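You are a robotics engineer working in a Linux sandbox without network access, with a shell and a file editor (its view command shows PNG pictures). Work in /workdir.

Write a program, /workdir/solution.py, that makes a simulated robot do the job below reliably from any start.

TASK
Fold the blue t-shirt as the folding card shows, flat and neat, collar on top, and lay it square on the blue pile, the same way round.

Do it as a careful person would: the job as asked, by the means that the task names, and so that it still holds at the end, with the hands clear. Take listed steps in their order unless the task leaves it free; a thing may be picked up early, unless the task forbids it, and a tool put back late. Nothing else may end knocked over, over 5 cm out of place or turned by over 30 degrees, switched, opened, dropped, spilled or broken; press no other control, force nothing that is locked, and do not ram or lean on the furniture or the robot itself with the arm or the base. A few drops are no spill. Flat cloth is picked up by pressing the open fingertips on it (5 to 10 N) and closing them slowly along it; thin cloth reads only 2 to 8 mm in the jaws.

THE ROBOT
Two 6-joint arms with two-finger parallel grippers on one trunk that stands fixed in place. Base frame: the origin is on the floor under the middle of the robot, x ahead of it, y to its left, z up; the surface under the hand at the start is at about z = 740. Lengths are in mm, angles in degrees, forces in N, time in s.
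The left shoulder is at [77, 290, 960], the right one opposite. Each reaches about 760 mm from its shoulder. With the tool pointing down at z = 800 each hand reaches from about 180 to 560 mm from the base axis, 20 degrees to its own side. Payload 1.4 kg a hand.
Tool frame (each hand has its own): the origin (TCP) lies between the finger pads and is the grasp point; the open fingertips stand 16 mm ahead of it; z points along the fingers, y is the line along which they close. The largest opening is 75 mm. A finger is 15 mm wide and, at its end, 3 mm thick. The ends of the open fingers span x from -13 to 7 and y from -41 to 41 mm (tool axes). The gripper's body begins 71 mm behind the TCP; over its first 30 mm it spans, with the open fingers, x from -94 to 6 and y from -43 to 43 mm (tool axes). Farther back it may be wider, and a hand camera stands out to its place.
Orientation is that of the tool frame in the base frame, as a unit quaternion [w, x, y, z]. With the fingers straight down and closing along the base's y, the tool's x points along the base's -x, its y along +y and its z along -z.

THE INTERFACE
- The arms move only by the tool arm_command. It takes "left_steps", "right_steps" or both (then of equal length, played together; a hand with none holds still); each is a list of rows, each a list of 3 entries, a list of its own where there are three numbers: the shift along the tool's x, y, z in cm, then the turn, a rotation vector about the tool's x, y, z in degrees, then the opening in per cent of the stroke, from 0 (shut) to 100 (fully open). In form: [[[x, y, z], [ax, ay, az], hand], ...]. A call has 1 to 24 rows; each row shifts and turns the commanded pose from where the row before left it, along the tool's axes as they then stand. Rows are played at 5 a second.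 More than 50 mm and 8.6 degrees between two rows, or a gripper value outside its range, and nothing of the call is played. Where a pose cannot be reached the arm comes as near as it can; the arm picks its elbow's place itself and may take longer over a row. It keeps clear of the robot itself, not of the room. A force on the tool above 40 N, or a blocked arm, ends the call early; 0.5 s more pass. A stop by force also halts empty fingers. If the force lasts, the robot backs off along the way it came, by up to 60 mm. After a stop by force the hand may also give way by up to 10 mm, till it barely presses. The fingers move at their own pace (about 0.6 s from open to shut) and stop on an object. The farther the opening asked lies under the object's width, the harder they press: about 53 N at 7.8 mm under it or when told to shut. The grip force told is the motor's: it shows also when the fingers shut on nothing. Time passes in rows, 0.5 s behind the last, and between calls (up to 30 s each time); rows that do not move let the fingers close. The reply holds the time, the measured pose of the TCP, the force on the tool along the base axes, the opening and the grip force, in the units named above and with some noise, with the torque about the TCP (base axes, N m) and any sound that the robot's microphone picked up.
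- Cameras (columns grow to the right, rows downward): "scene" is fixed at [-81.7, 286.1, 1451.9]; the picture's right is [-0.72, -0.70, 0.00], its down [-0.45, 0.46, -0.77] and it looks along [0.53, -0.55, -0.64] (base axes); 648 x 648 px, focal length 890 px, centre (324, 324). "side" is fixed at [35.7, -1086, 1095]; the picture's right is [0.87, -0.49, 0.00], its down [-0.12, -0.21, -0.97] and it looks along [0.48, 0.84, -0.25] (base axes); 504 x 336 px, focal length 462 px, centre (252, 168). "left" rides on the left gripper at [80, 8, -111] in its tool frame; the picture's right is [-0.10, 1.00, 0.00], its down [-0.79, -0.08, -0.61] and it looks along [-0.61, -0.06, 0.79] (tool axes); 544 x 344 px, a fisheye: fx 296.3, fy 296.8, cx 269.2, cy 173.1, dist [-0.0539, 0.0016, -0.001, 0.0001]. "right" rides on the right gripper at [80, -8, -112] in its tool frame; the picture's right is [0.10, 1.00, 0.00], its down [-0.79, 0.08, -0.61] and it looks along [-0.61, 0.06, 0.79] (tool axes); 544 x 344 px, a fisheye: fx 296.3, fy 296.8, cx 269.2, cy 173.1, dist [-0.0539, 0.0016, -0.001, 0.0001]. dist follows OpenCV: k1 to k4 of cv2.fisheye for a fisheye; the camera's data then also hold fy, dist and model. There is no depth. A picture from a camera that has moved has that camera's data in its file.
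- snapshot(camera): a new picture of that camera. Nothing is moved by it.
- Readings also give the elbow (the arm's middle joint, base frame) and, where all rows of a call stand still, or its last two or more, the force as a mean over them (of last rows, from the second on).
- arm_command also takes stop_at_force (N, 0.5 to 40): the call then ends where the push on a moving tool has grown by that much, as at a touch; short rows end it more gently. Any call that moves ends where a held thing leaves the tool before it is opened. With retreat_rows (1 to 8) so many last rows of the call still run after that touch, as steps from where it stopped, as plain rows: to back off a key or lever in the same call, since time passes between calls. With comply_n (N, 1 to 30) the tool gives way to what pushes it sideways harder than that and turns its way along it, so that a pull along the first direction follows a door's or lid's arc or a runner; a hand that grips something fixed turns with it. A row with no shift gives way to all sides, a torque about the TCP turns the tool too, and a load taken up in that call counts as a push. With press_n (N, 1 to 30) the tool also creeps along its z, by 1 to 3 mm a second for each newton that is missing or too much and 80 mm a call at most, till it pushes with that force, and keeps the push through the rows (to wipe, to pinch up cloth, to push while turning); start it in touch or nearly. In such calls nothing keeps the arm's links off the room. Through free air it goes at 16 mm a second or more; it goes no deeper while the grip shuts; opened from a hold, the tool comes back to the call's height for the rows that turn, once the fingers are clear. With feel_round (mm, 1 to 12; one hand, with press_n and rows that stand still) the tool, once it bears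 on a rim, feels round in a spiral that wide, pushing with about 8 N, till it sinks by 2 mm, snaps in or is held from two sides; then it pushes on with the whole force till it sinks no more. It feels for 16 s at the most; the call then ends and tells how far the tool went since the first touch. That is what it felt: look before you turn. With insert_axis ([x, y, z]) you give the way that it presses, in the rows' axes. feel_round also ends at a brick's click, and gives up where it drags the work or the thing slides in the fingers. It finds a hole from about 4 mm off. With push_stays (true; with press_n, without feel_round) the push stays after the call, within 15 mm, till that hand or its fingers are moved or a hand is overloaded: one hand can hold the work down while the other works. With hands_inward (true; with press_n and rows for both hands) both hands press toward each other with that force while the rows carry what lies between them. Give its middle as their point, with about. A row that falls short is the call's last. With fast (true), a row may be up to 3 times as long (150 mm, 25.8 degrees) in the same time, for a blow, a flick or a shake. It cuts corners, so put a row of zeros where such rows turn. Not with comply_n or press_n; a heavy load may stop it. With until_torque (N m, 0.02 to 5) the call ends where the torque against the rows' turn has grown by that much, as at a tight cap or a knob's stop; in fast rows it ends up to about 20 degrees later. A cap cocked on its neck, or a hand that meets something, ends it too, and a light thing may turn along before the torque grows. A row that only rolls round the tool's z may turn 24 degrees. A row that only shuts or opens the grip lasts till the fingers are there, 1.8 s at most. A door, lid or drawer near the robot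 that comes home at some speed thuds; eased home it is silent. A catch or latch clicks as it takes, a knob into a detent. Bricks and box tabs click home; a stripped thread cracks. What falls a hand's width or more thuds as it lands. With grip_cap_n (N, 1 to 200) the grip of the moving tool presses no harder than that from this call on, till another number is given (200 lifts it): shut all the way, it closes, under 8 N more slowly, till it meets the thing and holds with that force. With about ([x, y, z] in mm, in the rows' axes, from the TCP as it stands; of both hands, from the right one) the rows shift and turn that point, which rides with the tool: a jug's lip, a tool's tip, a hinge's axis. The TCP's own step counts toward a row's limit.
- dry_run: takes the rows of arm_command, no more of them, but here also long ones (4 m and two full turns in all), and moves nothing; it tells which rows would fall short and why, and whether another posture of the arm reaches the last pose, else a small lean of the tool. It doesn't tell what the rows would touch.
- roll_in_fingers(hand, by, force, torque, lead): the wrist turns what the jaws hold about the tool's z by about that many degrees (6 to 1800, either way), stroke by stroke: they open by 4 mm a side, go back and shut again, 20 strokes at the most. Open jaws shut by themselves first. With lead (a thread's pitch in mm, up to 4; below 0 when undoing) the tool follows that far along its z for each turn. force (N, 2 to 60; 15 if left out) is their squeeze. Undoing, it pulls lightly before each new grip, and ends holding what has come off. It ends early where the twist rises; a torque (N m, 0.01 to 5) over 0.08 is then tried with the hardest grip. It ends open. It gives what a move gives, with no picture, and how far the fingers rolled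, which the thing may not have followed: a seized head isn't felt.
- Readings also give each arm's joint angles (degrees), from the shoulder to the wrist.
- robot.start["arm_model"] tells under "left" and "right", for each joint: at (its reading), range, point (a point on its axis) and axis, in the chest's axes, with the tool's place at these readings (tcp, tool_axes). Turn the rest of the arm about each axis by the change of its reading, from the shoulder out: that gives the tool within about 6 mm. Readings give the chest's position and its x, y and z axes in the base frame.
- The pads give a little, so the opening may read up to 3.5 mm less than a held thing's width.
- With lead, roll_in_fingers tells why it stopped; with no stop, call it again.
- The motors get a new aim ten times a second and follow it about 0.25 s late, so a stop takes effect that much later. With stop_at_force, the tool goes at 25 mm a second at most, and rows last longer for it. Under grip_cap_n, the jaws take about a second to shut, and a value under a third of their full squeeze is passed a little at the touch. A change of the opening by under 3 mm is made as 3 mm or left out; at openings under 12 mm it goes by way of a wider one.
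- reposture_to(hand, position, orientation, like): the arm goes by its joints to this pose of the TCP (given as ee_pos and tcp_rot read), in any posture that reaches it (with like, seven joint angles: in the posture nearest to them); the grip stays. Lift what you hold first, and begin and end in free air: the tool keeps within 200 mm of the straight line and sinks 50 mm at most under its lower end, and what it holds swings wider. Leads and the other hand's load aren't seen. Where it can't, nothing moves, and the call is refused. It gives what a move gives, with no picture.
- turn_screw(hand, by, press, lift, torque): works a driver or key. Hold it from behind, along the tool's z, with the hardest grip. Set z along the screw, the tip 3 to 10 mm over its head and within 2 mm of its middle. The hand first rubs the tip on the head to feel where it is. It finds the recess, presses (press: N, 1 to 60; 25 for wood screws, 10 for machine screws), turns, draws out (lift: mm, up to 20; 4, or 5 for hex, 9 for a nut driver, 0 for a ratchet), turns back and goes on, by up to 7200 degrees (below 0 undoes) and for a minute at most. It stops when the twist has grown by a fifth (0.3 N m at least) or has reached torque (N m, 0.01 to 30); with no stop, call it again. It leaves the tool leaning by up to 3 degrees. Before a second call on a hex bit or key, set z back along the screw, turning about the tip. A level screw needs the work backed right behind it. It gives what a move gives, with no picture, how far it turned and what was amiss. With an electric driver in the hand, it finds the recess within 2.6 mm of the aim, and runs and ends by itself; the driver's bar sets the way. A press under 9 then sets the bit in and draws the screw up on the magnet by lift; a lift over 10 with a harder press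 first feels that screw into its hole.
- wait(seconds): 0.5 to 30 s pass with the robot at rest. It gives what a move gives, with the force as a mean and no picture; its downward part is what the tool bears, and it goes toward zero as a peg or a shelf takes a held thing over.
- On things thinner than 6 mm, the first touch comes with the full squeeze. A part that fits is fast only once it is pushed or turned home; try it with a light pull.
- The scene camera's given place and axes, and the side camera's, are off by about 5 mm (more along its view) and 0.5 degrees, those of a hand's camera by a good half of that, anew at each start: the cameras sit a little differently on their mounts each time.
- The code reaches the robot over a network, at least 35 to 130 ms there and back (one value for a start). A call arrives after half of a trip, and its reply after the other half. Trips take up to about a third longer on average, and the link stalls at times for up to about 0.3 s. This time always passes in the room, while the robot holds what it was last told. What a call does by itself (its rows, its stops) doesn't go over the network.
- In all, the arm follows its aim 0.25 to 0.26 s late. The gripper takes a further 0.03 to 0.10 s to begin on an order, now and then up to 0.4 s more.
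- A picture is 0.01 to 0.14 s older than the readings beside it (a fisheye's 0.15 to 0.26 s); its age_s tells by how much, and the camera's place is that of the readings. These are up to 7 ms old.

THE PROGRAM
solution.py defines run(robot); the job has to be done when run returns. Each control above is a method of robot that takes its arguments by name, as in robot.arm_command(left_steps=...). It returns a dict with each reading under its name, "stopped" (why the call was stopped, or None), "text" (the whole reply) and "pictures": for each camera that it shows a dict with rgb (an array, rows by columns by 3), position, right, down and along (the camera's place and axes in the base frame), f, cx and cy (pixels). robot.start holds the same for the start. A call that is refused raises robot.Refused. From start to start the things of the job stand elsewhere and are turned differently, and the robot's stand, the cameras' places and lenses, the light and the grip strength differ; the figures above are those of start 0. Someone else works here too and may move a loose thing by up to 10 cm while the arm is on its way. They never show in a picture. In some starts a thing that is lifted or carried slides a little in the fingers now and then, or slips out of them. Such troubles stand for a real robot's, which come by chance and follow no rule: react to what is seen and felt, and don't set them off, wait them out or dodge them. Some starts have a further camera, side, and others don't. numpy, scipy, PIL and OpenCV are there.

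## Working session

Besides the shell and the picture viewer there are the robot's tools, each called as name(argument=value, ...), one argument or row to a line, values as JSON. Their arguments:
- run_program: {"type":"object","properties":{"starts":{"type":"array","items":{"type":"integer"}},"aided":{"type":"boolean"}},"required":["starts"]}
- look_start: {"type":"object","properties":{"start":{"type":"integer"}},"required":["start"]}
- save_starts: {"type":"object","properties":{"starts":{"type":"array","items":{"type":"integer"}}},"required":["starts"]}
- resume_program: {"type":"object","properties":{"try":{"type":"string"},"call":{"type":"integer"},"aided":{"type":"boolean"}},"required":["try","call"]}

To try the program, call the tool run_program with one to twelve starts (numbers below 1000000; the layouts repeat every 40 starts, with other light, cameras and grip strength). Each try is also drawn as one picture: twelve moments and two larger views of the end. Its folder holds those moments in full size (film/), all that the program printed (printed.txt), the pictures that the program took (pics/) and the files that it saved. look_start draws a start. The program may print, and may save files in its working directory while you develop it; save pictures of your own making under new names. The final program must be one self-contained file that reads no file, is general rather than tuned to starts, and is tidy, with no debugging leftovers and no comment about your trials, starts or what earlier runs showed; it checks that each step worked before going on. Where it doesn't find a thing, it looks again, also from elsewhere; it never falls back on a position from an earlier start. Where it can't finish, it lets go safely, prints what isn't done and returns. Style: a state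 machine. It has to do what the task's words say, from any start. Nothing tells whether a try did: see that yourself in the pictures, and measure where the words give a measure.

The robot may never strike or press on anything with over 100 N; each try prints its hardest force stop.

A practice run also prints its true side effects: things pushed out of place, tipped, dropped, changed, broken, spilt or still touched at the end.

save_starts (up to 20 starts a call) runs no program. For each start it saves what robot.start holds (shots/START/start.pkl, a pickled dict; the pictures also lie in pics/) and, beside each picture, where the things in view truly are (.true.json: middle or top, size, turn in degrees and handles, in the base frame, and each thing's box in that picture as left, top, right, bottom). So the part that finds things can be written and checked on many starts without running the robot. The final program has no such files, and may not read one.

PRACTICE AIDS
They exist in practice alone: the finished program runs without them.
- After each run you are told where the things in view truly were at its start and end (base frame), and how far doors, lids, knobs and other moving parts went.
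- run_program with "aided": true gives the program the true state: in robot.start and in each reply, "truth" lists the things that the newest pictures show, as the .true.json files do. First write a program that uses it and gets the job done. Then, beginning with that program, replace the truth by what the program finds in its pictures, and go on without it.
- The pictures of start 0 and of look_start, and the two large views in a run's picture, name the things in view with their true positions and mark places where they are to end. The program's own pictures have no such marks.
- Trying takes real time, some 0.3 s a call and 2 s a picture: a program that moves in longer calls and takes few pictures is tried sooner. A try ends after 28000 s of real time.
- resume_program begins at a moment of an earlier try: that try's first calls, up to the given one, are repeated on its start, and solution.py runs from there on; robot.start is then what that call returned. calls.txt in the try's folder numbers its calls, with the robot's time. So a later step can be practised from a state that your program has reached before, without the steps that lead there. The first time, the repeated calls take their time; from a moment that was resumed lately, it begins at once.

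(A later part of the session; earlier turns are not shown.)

```bash
cd /workdir; cat prog/d_job.py
```

```text
# --------------------------------------------------------------------------
# Handling cloth
# --------------------------------------------------------------------------

# A pinch near an edge of the cloth: the inner finger lands depth inside the edge.
# border is the line along which that edge is expected, for a last look.
Grip = namedtuple("Grip", "edge inward depth opening angles border", defaults=(None,))
# How a cloth is pinched: its height loose and pressed, the push, how far the hand
# follows the outer finger (1 leaves the inner one still), and the least good opening.
Stuff = namedtuple("Stuff", "loose pressed force follow thinnest")
ONE_LAYER = Stuff(3, 2, 8.5, 1.0, EMPTY)
TWO_LAYERS = Stuff(10, 6, 10.0, 0.5, 2.4)
ALL_LAYERS = Stuff(25, 9, 10.0, 0.5, 4.0)
HEEL = 10.0    # a tilted finger touches this far behind the middle of its end


class Hands:
    """Pinching, laying over and pushing cloth on the table."""

    def __init__(self, arms, eyes):
        self.arms, self.eyes = arms, eyes

    def approach(self, goals, weights=(1, 1, 1)):
        """Bring hands to their goals and a hand without one out of the way."""
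        parked = {hand: self.arms.parked(hand) for hand in HANDS}
        if not self.arms.travel({**parked, **goals}, weights):
            raise GiveUp("a hand was stopped on its way")

    def let_go(self, hands=HANDS, gap=36.0):
        """Open where the hands are and rise clear."""
        ways = {hand: self.arms.way[hand]._replace(force=NO_FORCE, gap=max(gap, self.arms.way[hand].gap)) for hand in hands}
        self.arms.move({hand: [way, way, way._replace(tip=way.tip + 70 * UP)] for hand, way in ways.items()})

    def edge_shift(self, hand, grip, level):
        """How far inward of its expected place the hand sees the edge; None if it isn't there."""
        view, frame = self.eyes.view(hand), Frame(grip.edge, heading(grip.inward))
        border = frame.local(grip.border)
        border = border[border[:, 1].argsort()]
        depth, along = frame.local(view.on_level(view.rim, level)).T
        offsets = depth - np.interp(along, border[:, 1], border[:, 0], np.inf, np.inf)
        best = max(range(-28, 29), key=lambda shift: len(set(along[abs(offsets - shift) < 3] // 3)))
        on_edge = abs(offsets - best) < 4
        return np.median(offsets[on_edge]) if len(set(along[on_edge] // 3)) >= 6 else None

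    def press(self, ways, force, weights):
        """Bear down on the cloth until each hand reads that force.  Gives the pushes that do it, or None."""
        pushes = {hand: force / 2 for hand in ways}
        for _ in range(4):
            if not self.arms.move({hand: [way._replace(force=-pushes[hand] * UP)] * 3
                                   for hand, way in ways.items()}, weights):
                return None
            missing = {hand: force - self.arms.force(hand)[2] for hand in ways}
            pushes = {hand: pushes[hand] + missing[hand] for hand in ways}
            if max(map(abs, missing.values())) < 2.5:
                break
        return pushes

    def pinch(self, grips, stuff, harder=0.0, weights=(4, 3, 8)):
        """Press the open fingertips on the cloth and close them along it.

        Gives how far each edge lay off its expected place, or None (with the hands clear) without a good hold.
        """
        arms, angles, closing = self.arms, {}, {}
        off = {hand: np.zeros(3) for hand in grips}
        for hand, grip in grips.items():
            lowest = grip.edge + grip.inward * grip.depth / 2 - 8 * UP
            angles[hand] = arms.reachable(hand, lowest, grip.angles, weights)[0]
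            closing[hand] = toward(angles[hand][0] + 90) * np.sign(toward(angles[hand][0] + 90) @ grip.inward)

        def way(hand, height, shut=0.0, push=0.0):
            grip = grips[hand]
            depth = grip.depth - 1 - grip.opening / 2 * (1 - shut * stuff.follow)
            height += HEEL * abs(np.sin(np.radians(angles[hand][1])))
            return Way(grip.edge + off[hand] + depth * closing[hand] + height * UP, angles[hand],
                       grip.opening * (1 - shut), -push * UP)

        self.approach({hand: way(hand, 80)._replace(gap=OPEN) for hand in grips}, weights)
        arms.move({hand: [way(hand, stuff.loose + 20)._replace(gap=OPEN)] * 2 for hand in grips}, weights)
        arms.settle(grips, (1, 1, 0))
        for hand, grip in grips.items():
            shift = 0 if grip.border is None else self.edge_shift(hand, grip, grip.edge[2] + stuff.loose / 2 + 1)
            if shift is None:
                self.let_go(grips)
                return None
            off[hand] = shift * grip.inward
        arms.move({hand: [way(hand, stuff.loose + height) for height in (20, 16, 12, 8)] for hand in grips}, weights)
        pushes = self.press({hand: way(hand, stuff.pressed) for hand in grips}, stuff.force + harder, weights)
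        if pushes and arms.move({hand: [way(hand, stuff.pressed, shut, pushes[hand]) for shut in np.r_[0, shares(6), 1]]
                                 for hand in grips}, weights):
            if all(arms.gap(hand) > max(EMPTY, stuff.thinnest - harder) for hand in grips):
                return off
        self.let_go(grips)
        return None

    def lay_over(self, goals, rise, flatten, count, release, weights=(1, 1, 1)):
        """Carry what is pinched in an arch to the goals and let it slide off the fingers there."""
        arms, paths, leaving = self.arms, {}, {}
        for hand, goal in goals.items():
            start = arms.way[hand]
            arms.trim[hand] = np.zeros(3)
            span = (goal.tip - start.tip) * [1, 1, 0]
            paths[hand] = []
            for share in shares(count):
                height = rise * norm(span) / 2 * np.sin(np.pi * share)
                height *= 1 - flatten * max(0, 2 * ease(share) - 1) ** 0.7
                paths[hand].append(Way(mix(start.tip, goal.tip, ease(share)) + height * UP,
                                       mix(start.angles, goal.angles, share), 0))
            leaving[hand] = [(goal.tip + onward * unit(span) + up * UP, gap) for onward, up, gap in release]
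        starts = {hand: arms.way[hand]._replace(force=NO_FORCE) for hand in goals}
        if not (arms.move(paths, weights) and all(arms.gap(hand) > EMPTY for hand in goals)):
            self.put_back(starts)
            return False
        arms.move({hand: [Way(tip, arms.way[hand].angles, gap) for tip, gap in leaving[hand]] for hand in goals},
                  weights)
        return True

    def put_back(self, starts):
        """After a slip: lay what is still held back where it was taken, and let go."""
        if any(self.arms.gap(hand) > EMPTY for hand in starts):
            paths = {}
            for hand, start in starts.items():
                here = self.arms.way[hand]
                paths[hand] = [Way(mix(here.tip, start.tip + 8 * UP, share) + 40 * np.sin(np.pi * share) * UP,
                                   mix(here.angles, start.angles, share), 0) for share in shares(12)]
            self.arms.move(paths)
        self.let_go(starts)

    def push(self, start, goal, spots, stuff, force, gap, count):
        """Press open hands on the cloth and slide it from one frame to another.

        spots holds each hand's u, v and yaw in the moving frame.
        """
        weights = (3, 2, 4)

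        def way(hand, frame, height, push=0.0, drag=0.0):
            u, v, yaw = spots[hand]
            onward = unit(goal(u, v) - start(u, v)) * min(1, norm(goal(u, v) - start(u, v)) / 40)
            return Way(frame(u, v, height), (frame.angle + yaw, 0, 0), gap, drag * onward - push * UP)

        self.approach({hand: way(hand, start, stuff.loose + 70) for hand in spots}, weights)
        frames = [start.towards(goal, (share + ease(share)) / 2) for share in shares(count)] + [goal]
        self.arms.move({hand: [way(hand, start, stuff.loose + 18), way(hand, start, stuff.pressed + 8)]
                        for hand in spots}, weights)
        pushes = self.press({hand: way(hand, start, stuff.pressed) for hand in spots}, force, weights)
        if pushes:
            self.arms.move({hand: [way(hand, frame, stuff.pressed, pushes[hand], 0.6 * force) for frame in frames]
                            for hand in spots}, weights)
        self.let_go(spots)


# --------------------------------------------------------------------------
# The job
# --------------------------------------------------------------------------

CUFF = (335.0, 252.5)                # where a sleeve is taken, as u, v
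CREASE = ((0.0, 76.0), (400.0, 99.0))  # the line over which it is laid
HEM_OPENING, HEM_HEIGHT = 36, 33
HEM_DEPTH, HEM_END = 41.0, 414.0     # the hem is taken so far in, and laid at this u
FLAP_RELEASE = ((4, 0, 10), (10, 0, 22), (16, 0, 32), (24, 6, 32), (30, 25, 32), (30, 70, 32))
HEM_RELEASE = ((3, 0, 10), (9, 2, 20), (16, 5, 28), (24, 12, 28), (22, 35, 28), (0, 70, 28))
TURN_FORCE = 8.0
LAY = dict(end=-1, follow=0.5, release=((0, 0, 0, 12), (0, 0, 0, 24), (2, 6, 3, 36), (4, 24, 20, 36), (4, 40, 80, 36)),
           inset=22, opening=44, depth=32, tilt=(34, 28), taut=2, far=122, near=-96, arc=0.5, dip=10, low=20,
           end_tilt=(40, 28), top_tilt=(50, 28), count=12)


class Job:
    """The states of the job.  Each is a method that returns the next one, or None at the end."""

    def __init__(self, robot):
        self.arms = Arms(robot)
        self.eyes = Eyes(robot, self.arms)
        self.hands = Hands(self.arms, self.eyes)
        self.tries = Counter()
        self.left_to_do = ["fold the sides in", "fold the hem up", "lay the shirt on the pile"]
        self.shirt = self.bundle = self.pile = None
        self.folded, self.widths = (), {}
        self.size = FOLDED_SIZE
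        self.free = self.table_edge = self.stray = self.stage = None

    def attempt(self, what, limit):
        """Count an attempt; gives the number of earlier ones."""
        self.tries[what] += 1
        if self.tries[what] > limit:
            raise GiveUp("could not " + what)
        return self.tries[what] - 1

    def done(self, step):
        if step in self.left_to_do:
            self.left_to_do.remove(step)

    # ---- Finding things

    def survey(self):
        """Find the spread shirt, the pile and the free table, and learn the cameras' errors."""
        attempt = self.attempt("find the shirt and the pile", 5)
        near_edge, middle = ((240, 0), (330, 0), (240, -120), (240, 120), (420, 0))[attempt]
        views = self.eyes.overview(near_edge, middle, 230)
        everywhere = np.ones(MAP_CELLS.shape[:2], bool)
        shirt, score = TopMap(views).search(shirt_outline(), range(-44, 45, 4), everywhere)
        if score < 0.55:
            return self.survey
        x, errors = fit_solid(views, lambda x: shirt_solid(shirt.moved(*x)), (30, 30, 5),
                              UNKNOWN_VIEW, (45, 28, 14, 7), trust=4)
        self.eyes.learn(views, errors)
        self.shirt = shirt = shirt.moved(*x)
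        under_shirt = TopMap.covered(shirt.place(shirt_outline()), 12)
        aside = ~TopMap.covered(shirt.place(shirt_outline()), 90)
        raised = TopMap(views, TABLE + PILE_HEIGHT / 2)
        raised.cloth &= ~under_shirt
        pile, score = raised.search(folded_outline(), range(-40, 41, 5), aside & (MAP_CELLS[..., 0] < 620))
        if score < 0.45:
            return self.survey
        self.pile = self.fit_pile(views, pile)
        top = TopMap(views)
        self.table_edge = self.front_edge(top.wood)
        in_front = shirt.local(MAP_CELLS)[..., 0] < 60
        self.free = (top.wood | under_shirt | in_front) & ~TopMap.covered(self.pile.place(folded_outline()), 10)
        return self.draw_near

    @staticmethod
    def fit_pile(views, guess):
        x = fit_solid(views, lambda x: pile_solid(guess.moved(*x)), (25, 25, 10))[0]
        return Frame(guess(x[0], x[1]), guess.angle + x[2], TABLE + PILE_HEIGHT)

    @staticmethod
    def front_edge(wood):
        """A frame on the table's front edge, with u pointing onto the table."""
        wood = cv2.morphologyEx(wood.astype(np.uint8), cv2.MORPH_OPEN, np.ones((3, 3))) > 0
        columns = np.nonzero(wood.any(0))[0]
        fronts = MAP_CELLS[wood.argmax(0)[columns], columns]
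        best = None, -1
        for angle in np.arange(-25, 25.1, 0.5):
            depth = fronts @ toward(angle)[:2]
            support = np.sum(depth < depth.min() + 7)
            if support > best[1]:
                best = Frame(toward(angle) * (depth.min() + 3), angle), support
        return best[0]

    def inspect_shirt(self):
        """See where the shirt lies and which of its sides are in."""
        attempt = self.attempt("fold the sides in", 14)
        views = self.eyes.overview(self.shirt.origin[0], self.shirt(200, 0)[1] + 40 * (attempt % 3 - 1) * (attempt > 4))
        top = TopMap(views)
        top.cloth &= ~TopMap.covered(self.pile.place(folded_outline()), 40)
        nearby = norm(MAP_CELLS - self.shirt.origin[:2]) < 140
        angles = self.shirt.angle + np.arange(-18, 19, 3)
        matches = {sides: top.search(shirt_outline(sides), angles, nearby) for sides in ((), (1,), (-1,), (1, -1))}
        self.folded = max(matches, key=lambda sides: matches[sides][1])
        guess, score = matches[self.folded]
        if score < 0.45:
            return self.inspect_shirt
        x = fit_solid(views, lambda x: shirt_solid(guess.moved(*x[:3]), self.folded, 92 + x[3:5], 92 + x[5:7]),
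                      (20, 15, 4, 10, 10, 10, 10), trust=2)[0]
        self.shirt, self.widths = guess.moved(*x[:3]), {1: 92 + x[3:5], -1: 92 + x[5:7]}
        self.stray = self.stray_point(top)
        if self.stray is not None:
            return self.tuck_in
        if len(self.folded) < 2:
            return self.fold_side
        self.done("fold the sides in")
        return self.fold_hem

    def stray_point(self, top):
        """u, v of the cloth that sticks out farthest from a folded side, if any does."""
        cloth = cv2.morphologyEx(top.cloth.astype(np.uint8), cv2.MORPH_OPEN, np.ones((3, 3)))
        patch = cv2.connectedComponents(cloth)[1]
        under_strip = TopMap.covered(self.shirt.place(shirt_outline((1, -1))))
        points = self.shirt.local(MAP_CELLS[patch == np.bincount(patch[under_strip & (cloth > 0)]).argmax()])
        points = points[np.isin(np.sign(points[:, 1]), self.folded) & (abs(points[:, 1]) < 280)
                        & (abs(points[:, 0] - SHIRT_LENGTH / 2) < SHIRT_LENGTH / 2 + 40)]
        out = points[abs(points[:, 1]) > 122]
        if len(out) < 6:
            return None
        tips = out[abs(out[:, 1]) > abs(out[:, 1]).max() - 8]
        return tips[norm(tips - np.median(tips, 0)).argmin()]

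    # ---- Folding

    @staticmethod
    def reach(shirt, u, v):
        """How far the arm that has farther to go must reach for the point u, v of its own side."""
        return max(norm((shirt(u, side * v) - SHOULDER[HAND_ON[side]])[:2]) for side in (1, -1))

    def strain(self, shirt):
        """By how much folding the sleeves would overstretch an arm, with the shirt in this place."""
        return max(self.reach(shirt, CUFF[0], 235) - 565, self.reach(shirt, CUFF[0], -60) - 655)

    def draw_near(self):
        """Slide the spread shirt over the free table, if it lies too far off to be folded well."""
        shirt, outline = self.shirt, shirt_outline()
        if self.strain(shirt) < 18:
            return self.fold_side
        blocked = ~(self.free | TopMap.covered(shirt.place(outline), 35))

        def cost(goal):
            return max(self.strain(goal), -5) + norm(goal.origin - shirt.origin) / 8 + abs(goal.angle - shirt.angle) / 2

        def fits(goal):
            border = goal.place(outline)
            return (self.table_edge.local(border)[:, 0].min() > 5 and border[:, 0].min() > 170
                    and np.sum(TopMap.covered(border, 35) & blocked) < 12)

        goals = [Frame(shirt.origin + (dx, dy, 0), shirt.angle + angle)
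                 for dx in range(-100, 1, 10) for dy in range(-100, 101, 10) for angle in range(-12, 13, 4)]
        goal = next(filter(fits, sorted(goals, key=cost)), shirt)
        if cost(goal) > cost(shirt) - 8:
            return self.fold_side
        self.hands.push(shirt, goal, {hand: (30, 130 * SIDE[hand], -60 * SIDE[hand]) for hand in HANDS},
                        ONE_LAYER, 4.5, 60, 10)
        self.shirt = goal
        return self.inspect_shirt

    def fold_side(self):
        """Take a sleeve by its cuff and lay it over; the side of the shirt follows it."""
        side = 1 if -1 in self.folded else -1
        hand, shirt = HAND_ON[side], self.shirt
        retries = self.attempt("fold the %s sleeve in" % hand, 4)
        grip = Grip(shirt(CUFF[0], side * CUFF[1]), -side * shirt.v, 22 + 3 * retries, 34,
                    (shirt.angle + 15 * side, 0, 0), shirt.place(HALF_SHIRT[3:5] * [1, side]))
        off = self.hands.pinch({hand: grip}, ONE_LAYER, retries / 2, (2, 1, 8))
        if off:
            tip = self.across_crease(self.arms.way[hand].tip - off[hand], side) + off[hand]
            goal = Way(np.r_[tip[:2], TABLE + 10], (shirt.angle - 15 * side, 0, 0), 0)
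            self.hands.lay_over({hand: goal}, 0.75, 0.4, 12, FLAP_RELEASE)
        return self.inspect_shirt

    def across_crease(self, point, side):
        start, end = (self.shirt(u, side * v) for u, v in CREASE)
        across = np.cross(UP, unit(end - start))
        return point - 2 * across * dot(point - start, across)

    def tuck_in(self):
        """Lay a corner that stayed out over onto the strip."""
        retries = self.attempt("tuck in what sticks out", 4)
        (u, v), shirt = self.stray, self.shirt
        side = int(np.sign(v))
        hand = HAND_ON[side]
        grip = Grip(shirt(np.clip(u, 14, 400), v), -side * shirt.v, 30, 36, (shirt.angle, 0, 0))
        held = self.hands.pinch({hand: grip}, ONE_LAYER._replace(loose=8, follow=0.5), retries / 2, (2, 1, 8))
        if held:
            goal = Way(self.across_crease(self.arms.way[hand].tip, side) + 10 * UP, grip.angles, 0)
            self.hands.lay_over({hand: goal}, 0.8, 0.0, 9, FLAP_RELEASE)
        return self.inspect_shirt

    def fold_hem(self):
        """Take the hem's corners with both hands and lay them at the collar."""
        retries = self.attempt("fold the hem up", 5)
        shirt, left, right = self.shirt, self.widths[1], self.widths[-1]
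        middle, apart = (left - right) / 2, np.clip((left[0] + right[0]) / 2 - 24, 64, 80)
        grips = {HAND_ON[side]: Grip(shirt(0, middle[0] + side * apart), shirt.u, HEM_DEPTH, HEM_OPENING,
                                     (shirt.angle - 90 * side, 30, 0), shirt.place(np.array([(0, 85 * side), (0, 0)])))
                 for side in (1, -1)}
        if not self.hands.pinch(grips, TWO_LAYERS, retries * 0.8):
            return self.inspect_shirt
        pull = min(1.1 * (self.reach(shirt, HEM_END - HEM_DEPTH, apart) - 575), shirt.origin[0] - 185)
        if pull > 12:
            ways = {hand: self.arms.way[hand]._replace(force=NO_FORCE) for hand in HANDS}
            self.arms.move({hand: [way._replace(tip=way.tip + 12 * UP - pull * share * shirt.u)
                                   for share in np.linspace(0, 1, 7)] for hand, way in ways.items()}, (2, 3, 1))
            shirt = self.shirt = shirt.moved(-pull, 0)
        goals = {HAND_ON[side]: Way(shirt(HEM_END - HEM_DEPTH, middle[1] + side * apart, HEM_HEIGHT),
                                    (shirt.angle - 90 * side, 30, 15 * side), 0) for side in (1, -1)}
        if not self.hands.lay_over(goals, 0.75, 0.0, 16, HEM_RELEASE, (2, 3, 1)):
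            return self.inspect_shirt
        self.bundle = shirt.moved(SHIRT_LENGTH - FOLDED_SIZE[0] / 2, middle.mean())
        return self.inspect_bundle

    # ---- Turning the bundle round and laying it on the pile

    def inspect_bundle(self):
        """Measure the folded shirt, and see whether it lies ready to be taken by its fold."""
        attempt = self.attempt("turn the folded shirt round", 12)
        views = self.eyes.overview(self.bundle.origin[0] - 150, self.bundle.origin[1] + 30 * (attempt > 5), 190)
        top = TopMap(views, TABLE + 12)
        top.cloth &= ~TopMap.covered(self.pile.place(folded_outline()), 20)
        guess, score = top.search(folded_outline(self.size), self.bundle.angle + np.arange(-40, 41, 4),
                                  norm(MAP_CELLS - self.bundle.origin[:2]) < 140)
        if score < 0.45:
            return self.inspect_bundle
        x = fit_solid(views, lambda x: bundle_solid(guess.moved(*x[:3]), self.size + x[3:]), (20, 20, 10, 20, 15, 15))[0]
        self.bundle, self.size = guess.moved(*x[:3]), self.size + x[3:]
        self.done("fold the hem up")
        self.stage = self.turning_place()
        if abs(wrap(self.bundle.angle - 180)) < 14 and norm(self.bundle.origin - self.stage) < 45:
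            return self.find_pile
        return self.turn_bundle

    def turning_place(self):
        """A place between the arms with room to turn the folded shirt."""
        radius = norm(self.size[:2]) / 2
        places = MAP_CELLS[::2, ::2].reshape(-1, 2)
        places = places[norm(places - (400, -20)) < 200]
        room = np.minimum(signed_distance(self.pile.place(folded_outline()), places) - 30,
                          self.table_edge.local(places)[:, 0] - 10)
        cost = norm(places - (400, -20)) + 5 * np.maximum(radius - room, 0)
        return np.r_[places[cost.argmin()], TABLE]

    def turn_bundle(self):
        """Slide the folded shirt to that place, or turn it there, under a flat-pressed open hand."""
        bundle = self.bundle
        hand = min(HANDS, key=lambda hand: norm(bundle.origin - SHOULDER[hand]))
        far = norm(bundle.origin - self.stage) > 60
        angle = 0 if far else np.clip(wrap(180 - bundle.angle) * 1.05, -100, 100)
        outward = heading(self.stage - SHOULDER[hand])
        self.bundle = Frame(self.stage, bundle.angle + angle)
        self.hands.push(bundle, self.bundle, {hand: (0, 0, outward - angle / 2 - bundle.angle)},
                        ALL_LAYERS._replace(loose=35, pressed=12), 5 if far else TURN_FORCE, OPEN,
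                        max(10, int(abs(angle) / 6)))
        self.bundle = Frame(self.stage, bundle.angle + 0.85 * angle)
        return self.inspect_bundle

    def pile_views(self):
        """The pile as the fixed camera sees it, and from two places above it."""
        hand = HAND_ON[int(np.sign(self.pile.origin[1]))]
        views = [self.eyes.view("scene")]
        for v in (-55 * SIDE[hand], 55 * SIDE[hand]):
            tip = self.pile(-90, v, 185)
            tip[0] = max(tip[0], 240)
            self.hands.approach({hand: Way(tip, (self.pile.angle / 2, 0, 0), OPEN)})
            views.append(self.eyes.view(hand))
        return views

    def find_pile(self):
        """Measure the pile from near by."""
        self.attempt("find the pile", 6)
        views = self.pile_views()
        top = TopMap(views, TABLE + PILE_HEIGHT / 2)
        top.cloth &= ~TopMap.covered(self.bundle.place(folded_outline(self.size)), 20)
        guess, score = top.search(folded_outline(), self.pile.angle + np.arange(-24, 25, 4),
                                  norm(MAP_CELLS - self.pile.origin[:2]) < 160)
        if score < 0.45:
            return self.find_pile
        expected, self.pile = self.pile, self.fit_pile(views, guess)
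        return self.find_pile if norm(self.pile.origin - expected.origin) > 45 else self.lay_on_pile

    def lay_on_pile(self):
        """Lift the folded shirt by the corners of its fold, so that it hangs, and lay it down print up."""
        retries = self.attempt("pick up the folded shirt", 5)
        arms, bundle, pile, length, P = self.arms, self.bundle, self.pile, self.size[0], LAY
        angle, end = wrap(bundle.angle + 180), P["end"]
        width = self.size[1 if end < 0 else 2]
        border = folded_outline(self.size)[3:7] if end > 0 else np.array([(-length / 2, width / 2 - 12), (-length / 2, 0)])
        grips = {HAND_ON[side]: Grip(bundle(end * length / 2 - 8 * (end > 0), -side * (width / 2 - P["inset"])), -end * bundle.u,
                                     P["depth"], P["opening"], (angle - 90 * side, tilt, 0), bundle.place(border[end > 0:] * [1, -side]))
                 for side, tilt in zip((1, -1), P["tilt"])}
        if not self.hands.pinch(grips, ALL_LAYERS._replace(follow=P["follow"]), retries * 0.8):
            return self.inspect_bundle
        starts = {hand: arms.way[hand]._replace(force=NO_FORCE) for hand in HANDS}
        middle = (starts["left"].tip + starts["right"].tip) / 2
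        apart = norm(starts["left"].tip - starts["right"].tip) / 2 + P["taut"]
        arms.trim = {hand: np.zeros(3) for hand in HANDS}

        def carry(points, gap=0.0):
            """points: middle between the hands, heading of the fold, the hands' tilts."""
            paths = {HAND_ON[side]: [Way(place + side * apart * toward(heading + 90),
                                         (heading - 90 * side, tilts[k], 0), gap) for place, heading, tilts in points]
                     for k, side in enumerate((1, -1))}
            return arms.move(paths, (1.5, 1, 1)) and all(arms.gap(hand) > EMPTY for hand in HANDS)

        lifted = middle - end * 90 * bundle.u + 310 * UP
        above = pile(P["far"], 0, length + 22)
        if not (carry([(middle - end * 90 * (1 - np.cos(s * np.pi / 2)) * bundle.u + 310 * s * UP, angle, P["tilt"])
                       for s in shares(9)])
                and carry([(mix(lifted, above, ease(s)), mix(angle, pile.angle, ease(s)), mix(P["tilt"], P["top_tilt"], s))
                           for s in shares(16)])):
            self.hands.put_back(starts)
            return self.inspect_bundle
        self.hanging()
        path = []
        for s in np.r_[0, shares(P["count"])]:
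            back = mix(s, np.sin(s * np.pi / 2), P["arc"])
            up = mix(1 - s, np.cos(s * np.pi / 2), P["arc"])
            path.append((pile(mix(P["far"], P["near"], back), 0, mix(P["low"], length - 8 - P["dip"], up)),
                         pile.angle, mix(P["top_tilt"], P["end_tilt"], s)))
        carry([(pile(P["far"], 0, length), pile.angle, P["top_tilt"])] + path)
        self.hanging()
        arms.move({hand: [arms.way[hand]._replace(
            tip=arms.way[hand].tip + end * back * pile.u + out * SIDE[hand] * pile.v + up * UP, gap=gap)
            for back, out, up, gap in P["release"]]
            for hand in HANDS}, (1.5, 1, 1))
        return self.inspect_pile

    def hanging(self):
        pass

    def inspect_pile(self):
        self.hands.approach({})
        self.pile_views()
        self.done("lay the shirt on the pile")
        return None


def run(robot):
    job = Job(robot)
    state = job.survey
    try:
        while state:
            state = state()
    except (GiveUp, robot.Refused) as reason:
        print("Stopping:", reason)
        job.hands.let_go()
    job.arms.travel({hand: job.arms.parked(hand) for hand in HANDS})
    print("Not done: " + "; ".join(job.left_to_do) if job.left_to_do else "The shirt is folded and on the pile.")
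```

```bash
cd /workdir; cat prog/z_dev.py
```

```text
# ======================= development wrapper =======================
import os, sys, pickle, time, traceback
np.set_printoptions(precision=1, suppress=True, linewidth=220)
LOG=open('log.txt','a') if 'runs' in os.getcwd() else sys.stdout
def log(*a): print(re.sub(r' +',' ',' '.join(str(x) for x in a).replace('. ',' ').replace('.]',']')).replace('[ ','['),file=LOG,flush=True)
START=int(re.findall(r'start(\d+)',os.getcwd())[-1]); SAVE='runs' in os.getcwd()
class Spy:
    def __init__(s,robot): s.robot=robot; s.start=robot.start; s.Refused=robot.Refused; s.n=0; s.tag='first'; s.truth={}; s.see(robot.start); s.t0=time.time(); s.time=0
    def see(s,r):
        for t in r.get('truth') or []:
            if 'neck' in t: s.truth['shirt']=t
            elif 'folded' in t['name']: s.truth[int(round((t['centre'][2]-750)/21))]=t
    def arm_command(s,**k):
        r=s.robot.arm_command(**k); s.n+=1; s.time=r['time_s']; return r
    def snapshot(s,camera,tag=None):
        r=s.robot.snapshot(camera=camera); s.n+=1; s.see(r)
        if SAVE: pickle.dump(dict(r['pictures'][camera],truth=dict(s.truth)),open('p_%s_%s_%03d.pkl'%(tag or s.tag,camera,s.n),'wb'))
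        return r
def cloth_in(F,tag):
    t=SPY.truth.get('shirt')
    if not t: return
    f=lambda p:np.r_[F.local(np.array(p,float)),p[2]-F.origin[2]].round().astype(int).tolist()
    log('  T',tag,'own',[f(p) for p in t['own_corners']],'neck',f(t['neck']),'corners',[f(p)[:2] for p in t['corners']],'top',round(t['top_z']-F.origin[2]))
def true_pile():
    t=SPY.truth.get(2); return t and Frame(t['centre'],t['yaw']+90,802)
_play=Arms.play
def play(s,aims):
    who=[f.name for f in traceback.extract_stack()[:-1] if f.name not in('move','<lambda>','play','<dictcomp>')][-1]; hands=list(aims[0]); ok=_play(s,aims); r=s.reading
    o=' #%d %s t%.0f'%(SPY.n,who,r['time_s'])
    for h in hands:
        w=s.way[h]; f=s.felt(h); o+=' | %s %s A%s e%s r%s F%s g%.1f'%(h[0],w.tip.round(),np.round(w.angles),(f.tip-w.tip).round(),(f.angles-w.angles).round(),np.round(r[h+'_ft_force']),s.gap(h))
    log(o,'' if ok else 'CUT'); return ok
Arms.play=play
_cmd=Spy.arm_command
def cmd(s,**k):
    r=_cmd(s,**k)
    for l in r['text'].split('\n'):
        if 'out of reach' in l or l.startswith('stopped'): log('  !',l[:200])
    return r
Spy.arm_command=cmd
_shift=Hands.edge_shift
def shift(s,hand,*a):
    tag=SPY.tag; SPY.tag='hover'; v=_shift(s,hand,*a); SPY.tag=tag; log('  shift',hand,v); return v
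Hands.edge_shift=shift
_search=TopMap.search
def search(s,*a):
    f,sc=_search(s,*a); log('  search',f.origin[:2],round(f.angle),'%.2f'%sc); return f,sc
TopMap.search=search
def hanging(s):
    s.hang=getattr(s,'hang',0)+1; tag='hang' if s.hang%2 else 'lay'; SPY.snapshot('scene',tag); P=true_pile()
    if P: cloth_in(P,tag); log('  tips',[np.r_[P.local(s.arms.felt(h).tip),s.arms.felt(h).tip[2]-802].round() for h in HANDS])
Job.hanging=hanging
def report(job,name):
    if name=='survey': log('  errors',job.eyes.error,'edge',job.table_edge and (job.table_edge.origin[:2],job.table_edge.angle),'strain',job.shirt and round(job.strain(job.shirt)))
    if name in('survey','inspect_shirt') and job.shirt: log('  shirt',job.shirt.origin[:2],round(job.shirt.angle,1),job.folded,job.widths,getattr(job,'stray',None)); cloth_in(job.shirt,name)
    if name=='inspect_bundle': log('  bundle',job.bundle.origin[:2],round(job.bundle.angle,1),job.size); cloth_in(job.bundle,name)
    P=true_pile()
    if name in('survey','find_pile') and job.pile: log('  pile',job.pile.origin[:2],round(job.pile.angle,1),'ERR',P and (P.local(job.pile.origin),round(job.pile.angle-P.angle,1)))
    if name=='inspect_pile' and P: cloth_in(P,'FINAL'); log('  piles',[(SPY.truth[k]['centre'],SPY.truth[k]['yaw']) for k in(2,1,0) if k in SPY.truth])
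RESUME=None; STOP=None
def variant(): pass
def run(robot):
    global SPY
    SPY=Spy(robot); job=Job(SPY); name='survey'; variant()
    if RESUME:
        run_,call=RESUME[START]; d=pickle.load(open('/workdir/runs/%s_start%d/s_%03d.pkl'%(run_,START,call),'rb')); SPY.n=call; SPY.truth=d['truth']; name=d['name']
        for o,k in((job,'job'),(job.arms,'arms'),(job.eyes,'eyes')): o.__dict__.update(restore(d[k]))
    try:
        while name:
            if SAVE: pickle.dump(dict(name=name,truth=SPY.truth,job=store(job,'arms','eyes','hands'),arms=store(job.arms,'robot'),eyes=store(job.eyes,'robot','arms')),open('s_%03d.pkl'%SPY.n,'wb'))
            SPY.tag=name; log('==',name,'call',SPY.n,'t%.0f real%.0f'%(SPY.time,time.time()-SPY.t0)); nxt=getattr(job,name)(); report(job,name)
            name=nxt and nxt.__name__
            if name==STOP: break
    except (GiveUp,robot.Refused) as reason: log('GIVEUP',reason); job.hands.let_go()
    except Exception: log('CRASH',traceback.format_exc())
    job.arms.travel({hand:job.arms.parked(hand) for hand in HANDS}); log('END t%.0f real%.0f'%(SPY.time,time.time()-SPY.t0),job.left_to_do)
    for c in('scene','side'):
        if c in robot.start['pictures']: SPY.snapshot(c,'end')
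def store(o,*skip):
    f=lambda v:('Frame',v.origin,v.angle) if isinstance(v,Frame) else ('Way',tuple(v)) if isinstance(v,Way) else {k:f(x) for k,x in v.items()} if type(v) is dict else v
    return {k:f(v) for k,v in o.__dict__.items() if k not in skip}
def restore(v):
    if type(v) is dict: return {k:restore(x) for k,x in v.items()}
    if type(v) is tuple and len(v) and isinstance(v[0],str): return Frame(v[1],v[2],v[1][2]) if v[0]=='Frame' else Way(*v[1]) if v[0]=='Way' else v
    return v
```

```bash
cd /workdir; cat tools/seq.sh; echo ---; cat tools/pv.py; echo ---; cat tools/hov.py; echo ---; cat tools/t18.py; echo ---; cat tools/t19.py; echo; ls runs | tail -14; tools/seq.sh 019
```

```text
#!/bin/bash
# seq.sh run : the states of each try
cd /workdir; for d in $(ls -d runs/$1_start* | sort -t t -k3 -n); do s=${d##*start}; echo "$s $(grep VARIANT $d/log.txt | cut -c9-): $(grep '^==' $d/log.txt | awk '{print $2}' | grep -v -E 'inspect_(shirt|bundle)|survey|draw_near|find_pile' | sed 's/fold_//;s/_bundle//;s/_on_pile//;s/inspect_pile/ip/' | uniq -c | awk '{printf "%s%s ",$2,($1>1?"x"$1:"")}') $(grep -E 'GIVEUP|CRASH' $d/log.txt) [$(grep -c '^ !' $d/log.txt)!] $(grep 'T FINAL' $d/log.txt | tail -1 | cut -c10- | sed 's/own.*neck/neck/;s/, / /g')"; done
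---
# pv.py out H run 'starts' tag[:k] ... : one row per tag; hand pictures are turned upright and cropped; scene pictures cropped round the pile (or CTR)
import sys; sys.path.insert(0,'/workdir/tools'); from common import *
out,H,run=sys.argv[1],int(sys.argv[2]),sys.argv[3]; rows=[]; crop=[float(x) for x in os.environ.get('CROP','.15,.85,.2,1').split(',')]
for group in sys.argv[4].split('/'):
  for tag in sys.argv[5:]:
    ims=[]; t,k=(tag.split(':')+['-1'])[:2]
    for s in group.split():
        fs=sorted(glob.glob(f'/workdir/runs/{run}_start{s}/p_{t}*.pkl'),key=lambda f:f[-7:]); W=int(H*544*(crop[1]-crop[0])/344/(crop[3]-crop[2]))
        if not -len(fs)<=int(k)<len(fs): ims.append(np.zeros((H,W,3),np.uint8)); continue
        c=pickle.load(open(fs[int(k)],'rb')); im=c['rgb'][:,:,::-1]; c={k:np.array(v) if isinstance(v,(list,tuple)) else v for k,v in c.items()}
        if c.get('model')=='fisheye': im=im[::-1,::-1]; h,w=im.shape[:2]; im=im[int(crop[2]*h):int(crop[3]*h),int(crop[0]*w):int(crop[1]*w)]
        else:
            ctr=np.array(truth(int(s)%40)[1][0]['centre'])+[0,0,float(os.environ.get('DZ',70))]; u=proj(c,ctr); r=c['f']*float(os.environ.get('RAD',170))/np.linalg.norm(ctr-c['position'])
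            im=cv2.getRectSubPix(np.ascontiguousarray(im),(int(2*r*W/H),int(2*r)),(float(u[0]),float(u[1])))
        im=cv2.resize(im,(W,H),interpolation=cv2.INTER_AREA if im.shape[0]>H else cv2.INTER_CUBIC).astype(np.float32); im=np.clip(im*min(2,215/np.percentile(im[...,0:3].max(2),85)),0,255).astype(np.uint8)
        cv2.putText(im,f'{s} {tag}',(3,13),0,.45,(0,255,255),1); ims.append(im)
    rows.append(np.hstack(ims))
w=max(r.shape[1] for r in rows); cv2.imwrite(out,np.vstack([np.pad(r,((0,0),(0,w-r.shape[1]),(0,0))) for r in rows]))
---
# hov.py out run start:state:k ... : hover pictures with the expected outline
import sys; sys.path.insert(0,'/workdir/tools'); from dv import *
run=sys.argv[2]; ims=[]
for a in sys.argv[3:]:
    s,name,k=a.split(':'); st=states(run,s); i=[i for i,(n,d) in enumerate(st) if d['name']==name][int(k)]
    d=st[i][1]; J=restore(d['job']); err=restore(d['eyes'])['error']; n1=st[i+1][0] if i+1<len(st) else 999
    for n,c,f in pics(run,s,st[i][0],n1):
        if 'hover' not in f: continue
        v=mkview(f,c,err)
        pts=dense(J['bundle'].place(folded_outline(J['size'])),TABLE+13,6) if name.startswith('lay') else dense(J['shirt'].place(shirt_outline(J['folded'],J['widths'].get(1,(92,92)),J['widths'].get(-1,(92,92)))),TABLE+3,6)
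        im=overlay(v,pts)[60:,110:470].copy(); cv2.putText(im,a+' '+c[0],(3,15),0,.5,(0,255,255),1); ims.append(im)
grid([ims[i:i+4] for i in range(0,len(ims),4)],sys.argv[1])
---
# first picture pair after both sides are in
import sys; sys.path.insert(0,'/workdir/tools'); from dv import *
run=sys.argv[1]; rows=[]; ims=[]
for s in sys.argv[3:]:
    st=states(run,s); k=[i for i,(n,d) in enumerate(st) if d['name']=='fold_hem'][0]
    n0,n1=st[k-1][0],st[k][0]; err=restore(st[k][1]['eyes'])['error']
    vs=[mkview(f,c,err) for n,c,f in pics(run,s,n0,n1)]
    im=shot(vs[0],344)[40:,90:450].astype(np.float32); im=np.clip(im*min(2.5,200/np.percentile(im.max(2),85)),0,255).astype(np.uint8)
    cv2.putText(im,s+' '+open(f'runs/{run}_start{s}/log.txt').readline().strip()[8:],(3,15),0,.5,(0,255,255),1); ims.append(im)
grid([ims[i:i+4] for i in range(0,len(ims),4)],sys.argv[2])
---
# t19.py out run state:k:cam ... -- starts : the picture of that camera in the k-th such state
import sys; sys.path.insert(0,'/workdir/tools'); from dv import *
run=sys.argv[2]; i=sys.argv.index('--'); rows=[]; H=int(os.environ.get('H',230)); x0,x1,y0,y1=[int(x) for x in os.environ.get('BOX','120,460,70,344').split(',')]
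for group in ' '.join(sys.argv[i+1:]).split('/'):
  for a in sys.argv[3:i]:
    name,k,cam=a.split(':'); ims=[]
    for s in group.split():
        st=states(run,s); idx=[j for j,(n,d) in enumerate(st) if d['name']==name]
        try:
            j=idx[int(k)]; f=[f for n,c,f in pics(run,s,st[j][0],st[j+1][0] if j+1<len(st) else 999) if c==cam][0]
            im=pickle.load(open(f,'rb'))['rgb'][::-1,::-1,::-1]; im=im[y0:y1,x0:x1] if cam=='left' else im[y0:y1,544-x1:544-x0]
        except IndexError: im=np.zeros((y1-y0,x1-x0,3),np.uint8)+1
        im=cv2.resize(np.ascontiguousarray(im),(H*(x1-x0)//(y1-y0),H),interpolation=cv2.INTER_AREA).astype(np.float32); im=np.clip(im*min(2.5,210/np.percentile(im.max(2),85)),0,255).astype(np.uint8)
        cv2.putText(im,s+' '+open(f'runs/{run}_start{s}/log.txt').readline().strip()[8:],(3,15),0,.45,(0,255,255),1); ims.append(im)
    rows.append(ims)
grid(rows,sys.argv[1])

018_start4
018_start7
019_start0
019_start17
019_start23
019_start24
019_start25
019_start28
019_start29
019_start3
019_start34
019_start38
019_start4
019_start7
0 1 0: sidex2 hem turnx4 lay ip   [0!] neck [99 2 2] corners [[-95 -88] [87 -119] [77 100] [-118 68]] top 40
3 1 1: sidex2 hemx6  GIVEUP could not fold the hem up [136!] 
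4 0 3: sidex4 hemx2 turnx3 lay ip   [4!] neck [102 31 2] corners [[-103 -88] [91 -80] [80 124] [-117 104]] top 39
7 1 2: sidex2 hem turnx3 lay ip   [0!] neck [81 -23 2] corners [[-133 -88] [56 -110] [84 88] [-134 94]] top 49
17 2 0: sidex2 hem turnx3 layx6  GIVEUP could not pick up the folded shirt [4!] 
23 2 1: sidex2 hemx2 turnx3 layx2 ip   [43!] neck [87 12 2] corners [[-109 -96] [87 -107] [90 69] [-130 65]] top 53
24 2 2: sidex2 hemx6  GIVEUP could not fold the hem up [279!] 
25 0 0: sidex2 hem turnx3 lay ip   [0!] neck [85 4 2] corners [[-115 -89] [79 -105] [72 93] [-123 73]] top 40
28 0 1: sidex3 hem turnx3 layx3 ip   [3!] neck [108 -10 2] corners [[93 -100] [96 101] [-102 80] [-105 -95]] top 41
29 1 3: sidex3 hem turnx3 layx6  GIVEUP could not pick up the folded shirt [0!] 
34 2 3: sidex2 hem turnx3 lay turn lay ip   [8!] neck [120 -9 -5] corners [[96 -134] [107 91] [-92 72] [-103 -103]] top 31
38 0 2: sidex2 hem turnx3 lay ip   [9!] neck [71 4 2] corners [[-143 -81] [48 -113] [67 95] [-128 99]] top 41
```

```bash
cd /workdir; python3 tools/pv.py v/a.png 250 019 "0 4 7 23/25 28 34 38" inspect_pile_scene inspect_pile_right; cat tools/dv.py; ls start0/pics; cat shots/0/pics/*scene*.true.json 2>/dev/null | head -c 2500
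```

```text
# helpers to rebuild Views from a dev run
import sys,time; sys.path.insert(0,'/workdir/tools'); from common import *
exec(''.join(open(f'/workdir/prog/{n}.py').read() for n in('a_base','b_arms','c_eyes','d_job')))
_z=open('/workdir/prog/z_dev.py').read(); exec(_z[_z.index('def restore'):])
def states(run,s): return [(int(f[-7:-4]),pickle.load(open(f,'rb'))) for f in sorted(glob.glob(f'/workdir/runs/{run}_start{s}/s_*.pkl'))]
def pics(run,s,a=0,b=999): return [(int(f[-7:-4]),f.split('_')[-2],f) for f in sorted(glob.glob(f'/workdir/runs/{run}_start{s}/p_*.pkl'),key=lambda f:f[-7:]) if a<int(f[-7:-4])<=b]
def mkview(f,cam,error):
    p=pickle.load(open(f,'rb'))
    if cam in HANDS:
        sg=SIDE[cam]; M=np.array([[-.10*sg,1,0],[-.79,-.08*sg,-.61],[-.61,-.06*sg,.79]]); R=Rotation.from_matrix(np.array([p['right'],p['down'],p['along']]).T@M).as_matrix(); piv=p['position']-R@np.array([80,8*sg,-111.5]),R
    else: piv=np.array(p['position']),np.eye(3)
    fg=FINGER_HULL+(0,75/2,0); v=View(cam,p,*piv,(fg,fg*[1,-1,1]) if cam in HANDS else ()); v.correct(error[cam]); return v
COL={'left':(0,0,255),'right':(0,200,0),'scene':(255,0,255)}
def plan(views,F,level,polys=(),R=(-40,490,-280,280),k=1.):
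    im=np.full((int((R[1]-R[0])*k),int((R[3]-R[2])*k),3),255,np.uint8); px=lambda q:np.c_[(R[3]-q[:,1])*k,(R[1]-q[:,0])*k].round().astype(np.int32)
    for p in polys: cv2.polylines(im,[px(F.local(p))],1,(170,170,170))
    for v in views:
        for x,y in px(F.local(v.on_level(v.rim,level))):
            if 0<=y<im.shape[0] and 0<=x<im.shape[1]: im[y,x]=COL[v.camera]
    t=views[0].lens['truth'].get('shirt')
    if t:
        for p in px(F.local(np.array(t['corners']+[t['neck']]))): cv2.drawMarker(im,tuple(map(int,p)),(0,0,0),cv2.MARKER_CROSS,7)
    return im
def shot(v,H):
    im=v.lens['rgb'][:,:,::-1]; im=im[::-1,::-1] if v.camera in HANDS else im
    return cv2.resize(np.ascontiguousarray(im),(im.shape[1]*H//im.shape[0],H),interpolation=cv2.INTER_AREA)
def grid(rows,out):
    rows=[np.hstack([np.pad(i,((0,max(j.shape[0] for j in r)-i.shape[0]),(0,0),(0,0))) for i in r]) for r in rows]; w=max(r.shape[1] for r in rows)
    cv2.imwrite(out,np.vstack([np.pad(r,((0,0),(0,w-r.shape[1]),(0,0))) for r in rows]))
def overlay(v,pts,H=344,gain=True):
    im=v.lens['rgb'][:,:,::-1].astype(np.float32); im=np.ascontiguousarray(np.clip(im*(min(2.5,200/np.percentile(im.max(2),85)) if gain else 1),0,255).astype(np.uint8))
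    c=dict(v.lens,position=v.origin,right=v.axes[0],down=v.axes[1],along=v.axes[2])
    for u in proj(c,pts):
        if abs(u).max()<2000: cv2.circle(im,tuple(int(round(x)) for x in u),1,(0,255,255),-1)
    if len(v.rim):
        for u in proj(c,v.origin+v.rim@v.axes*100).round().astype(int):
            if 0<=u[1]<im.shape[0] and 0<=u[0]<im.shape[1]: im[u[1],u[0]]=(0,0,255)
    im=im[::-1,::-1] if v.camera in HANDS else im
    return cv2.resize(np.ascontiguousarray(im),(im.shape[1]*H//im.shape[0],H),interpolation=cv2.INTER_AREA)
def dense(poly,z,step=10):
    return np.array([np.r_[mix(a,b,s),z] for a,b in zip(poly,np.roll(poly,-1,0)) for s in shares(int(norm(b-a)/step)+1)])
000_left.json
000_left.png
000_right.json
000_right.png
000_scene.json
000_scene.png
000_side.json
000_side.png
{"time_s": 0.0, "things": [{"name": "blue t-shirt", "centre": [465.0, -4.0, 742.0], "corners": [[268.0, -211.0, 742.0], [625.0, -231.0, 743.0], [531.0, 265.0, 743.0], [207.0, 117.0, 742.0]], "top_z": 748.0, "own_corners": [[268.0, -211.0, 742.0], [207.0, 117.0, 742.0], [531.0, 265.0, 743.0], [625.0, -231.0, 743.0]], "lies_open": 1.0, "neck": [664.0, 34.0, 742.0], "box": [38, 305, 413, 648]}, {"name": "folded blue t-shirt", "centre": [312.0, -438.0, 792.0], "size": [189.0, 229.0, 21.0], "yaw": -84.0, "tilt": 0, "foot_top_z": [782.0, 802.0], "box": [408, 249, 626, 392]}, {"name": "folded blue t-shirt", "centre": [324.0, -433.0, 771.0], "size": [189.0, 229.0, 21.0], "yaw": -83.0, "tilt": 0, "foot_top_z": [758.0, 783.0], "box": [404, 272, 599, 403]}, {"name": "folded blue t-shirt", "centre": [318.0, -431.0, 750.0], "size": [189.0, 229.0, 21.0], "yaw": -85.0, "tilt": 0, "foot_top_z": [738.0, 762.0], "box": [404, 337, 620, 421]}]}
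```

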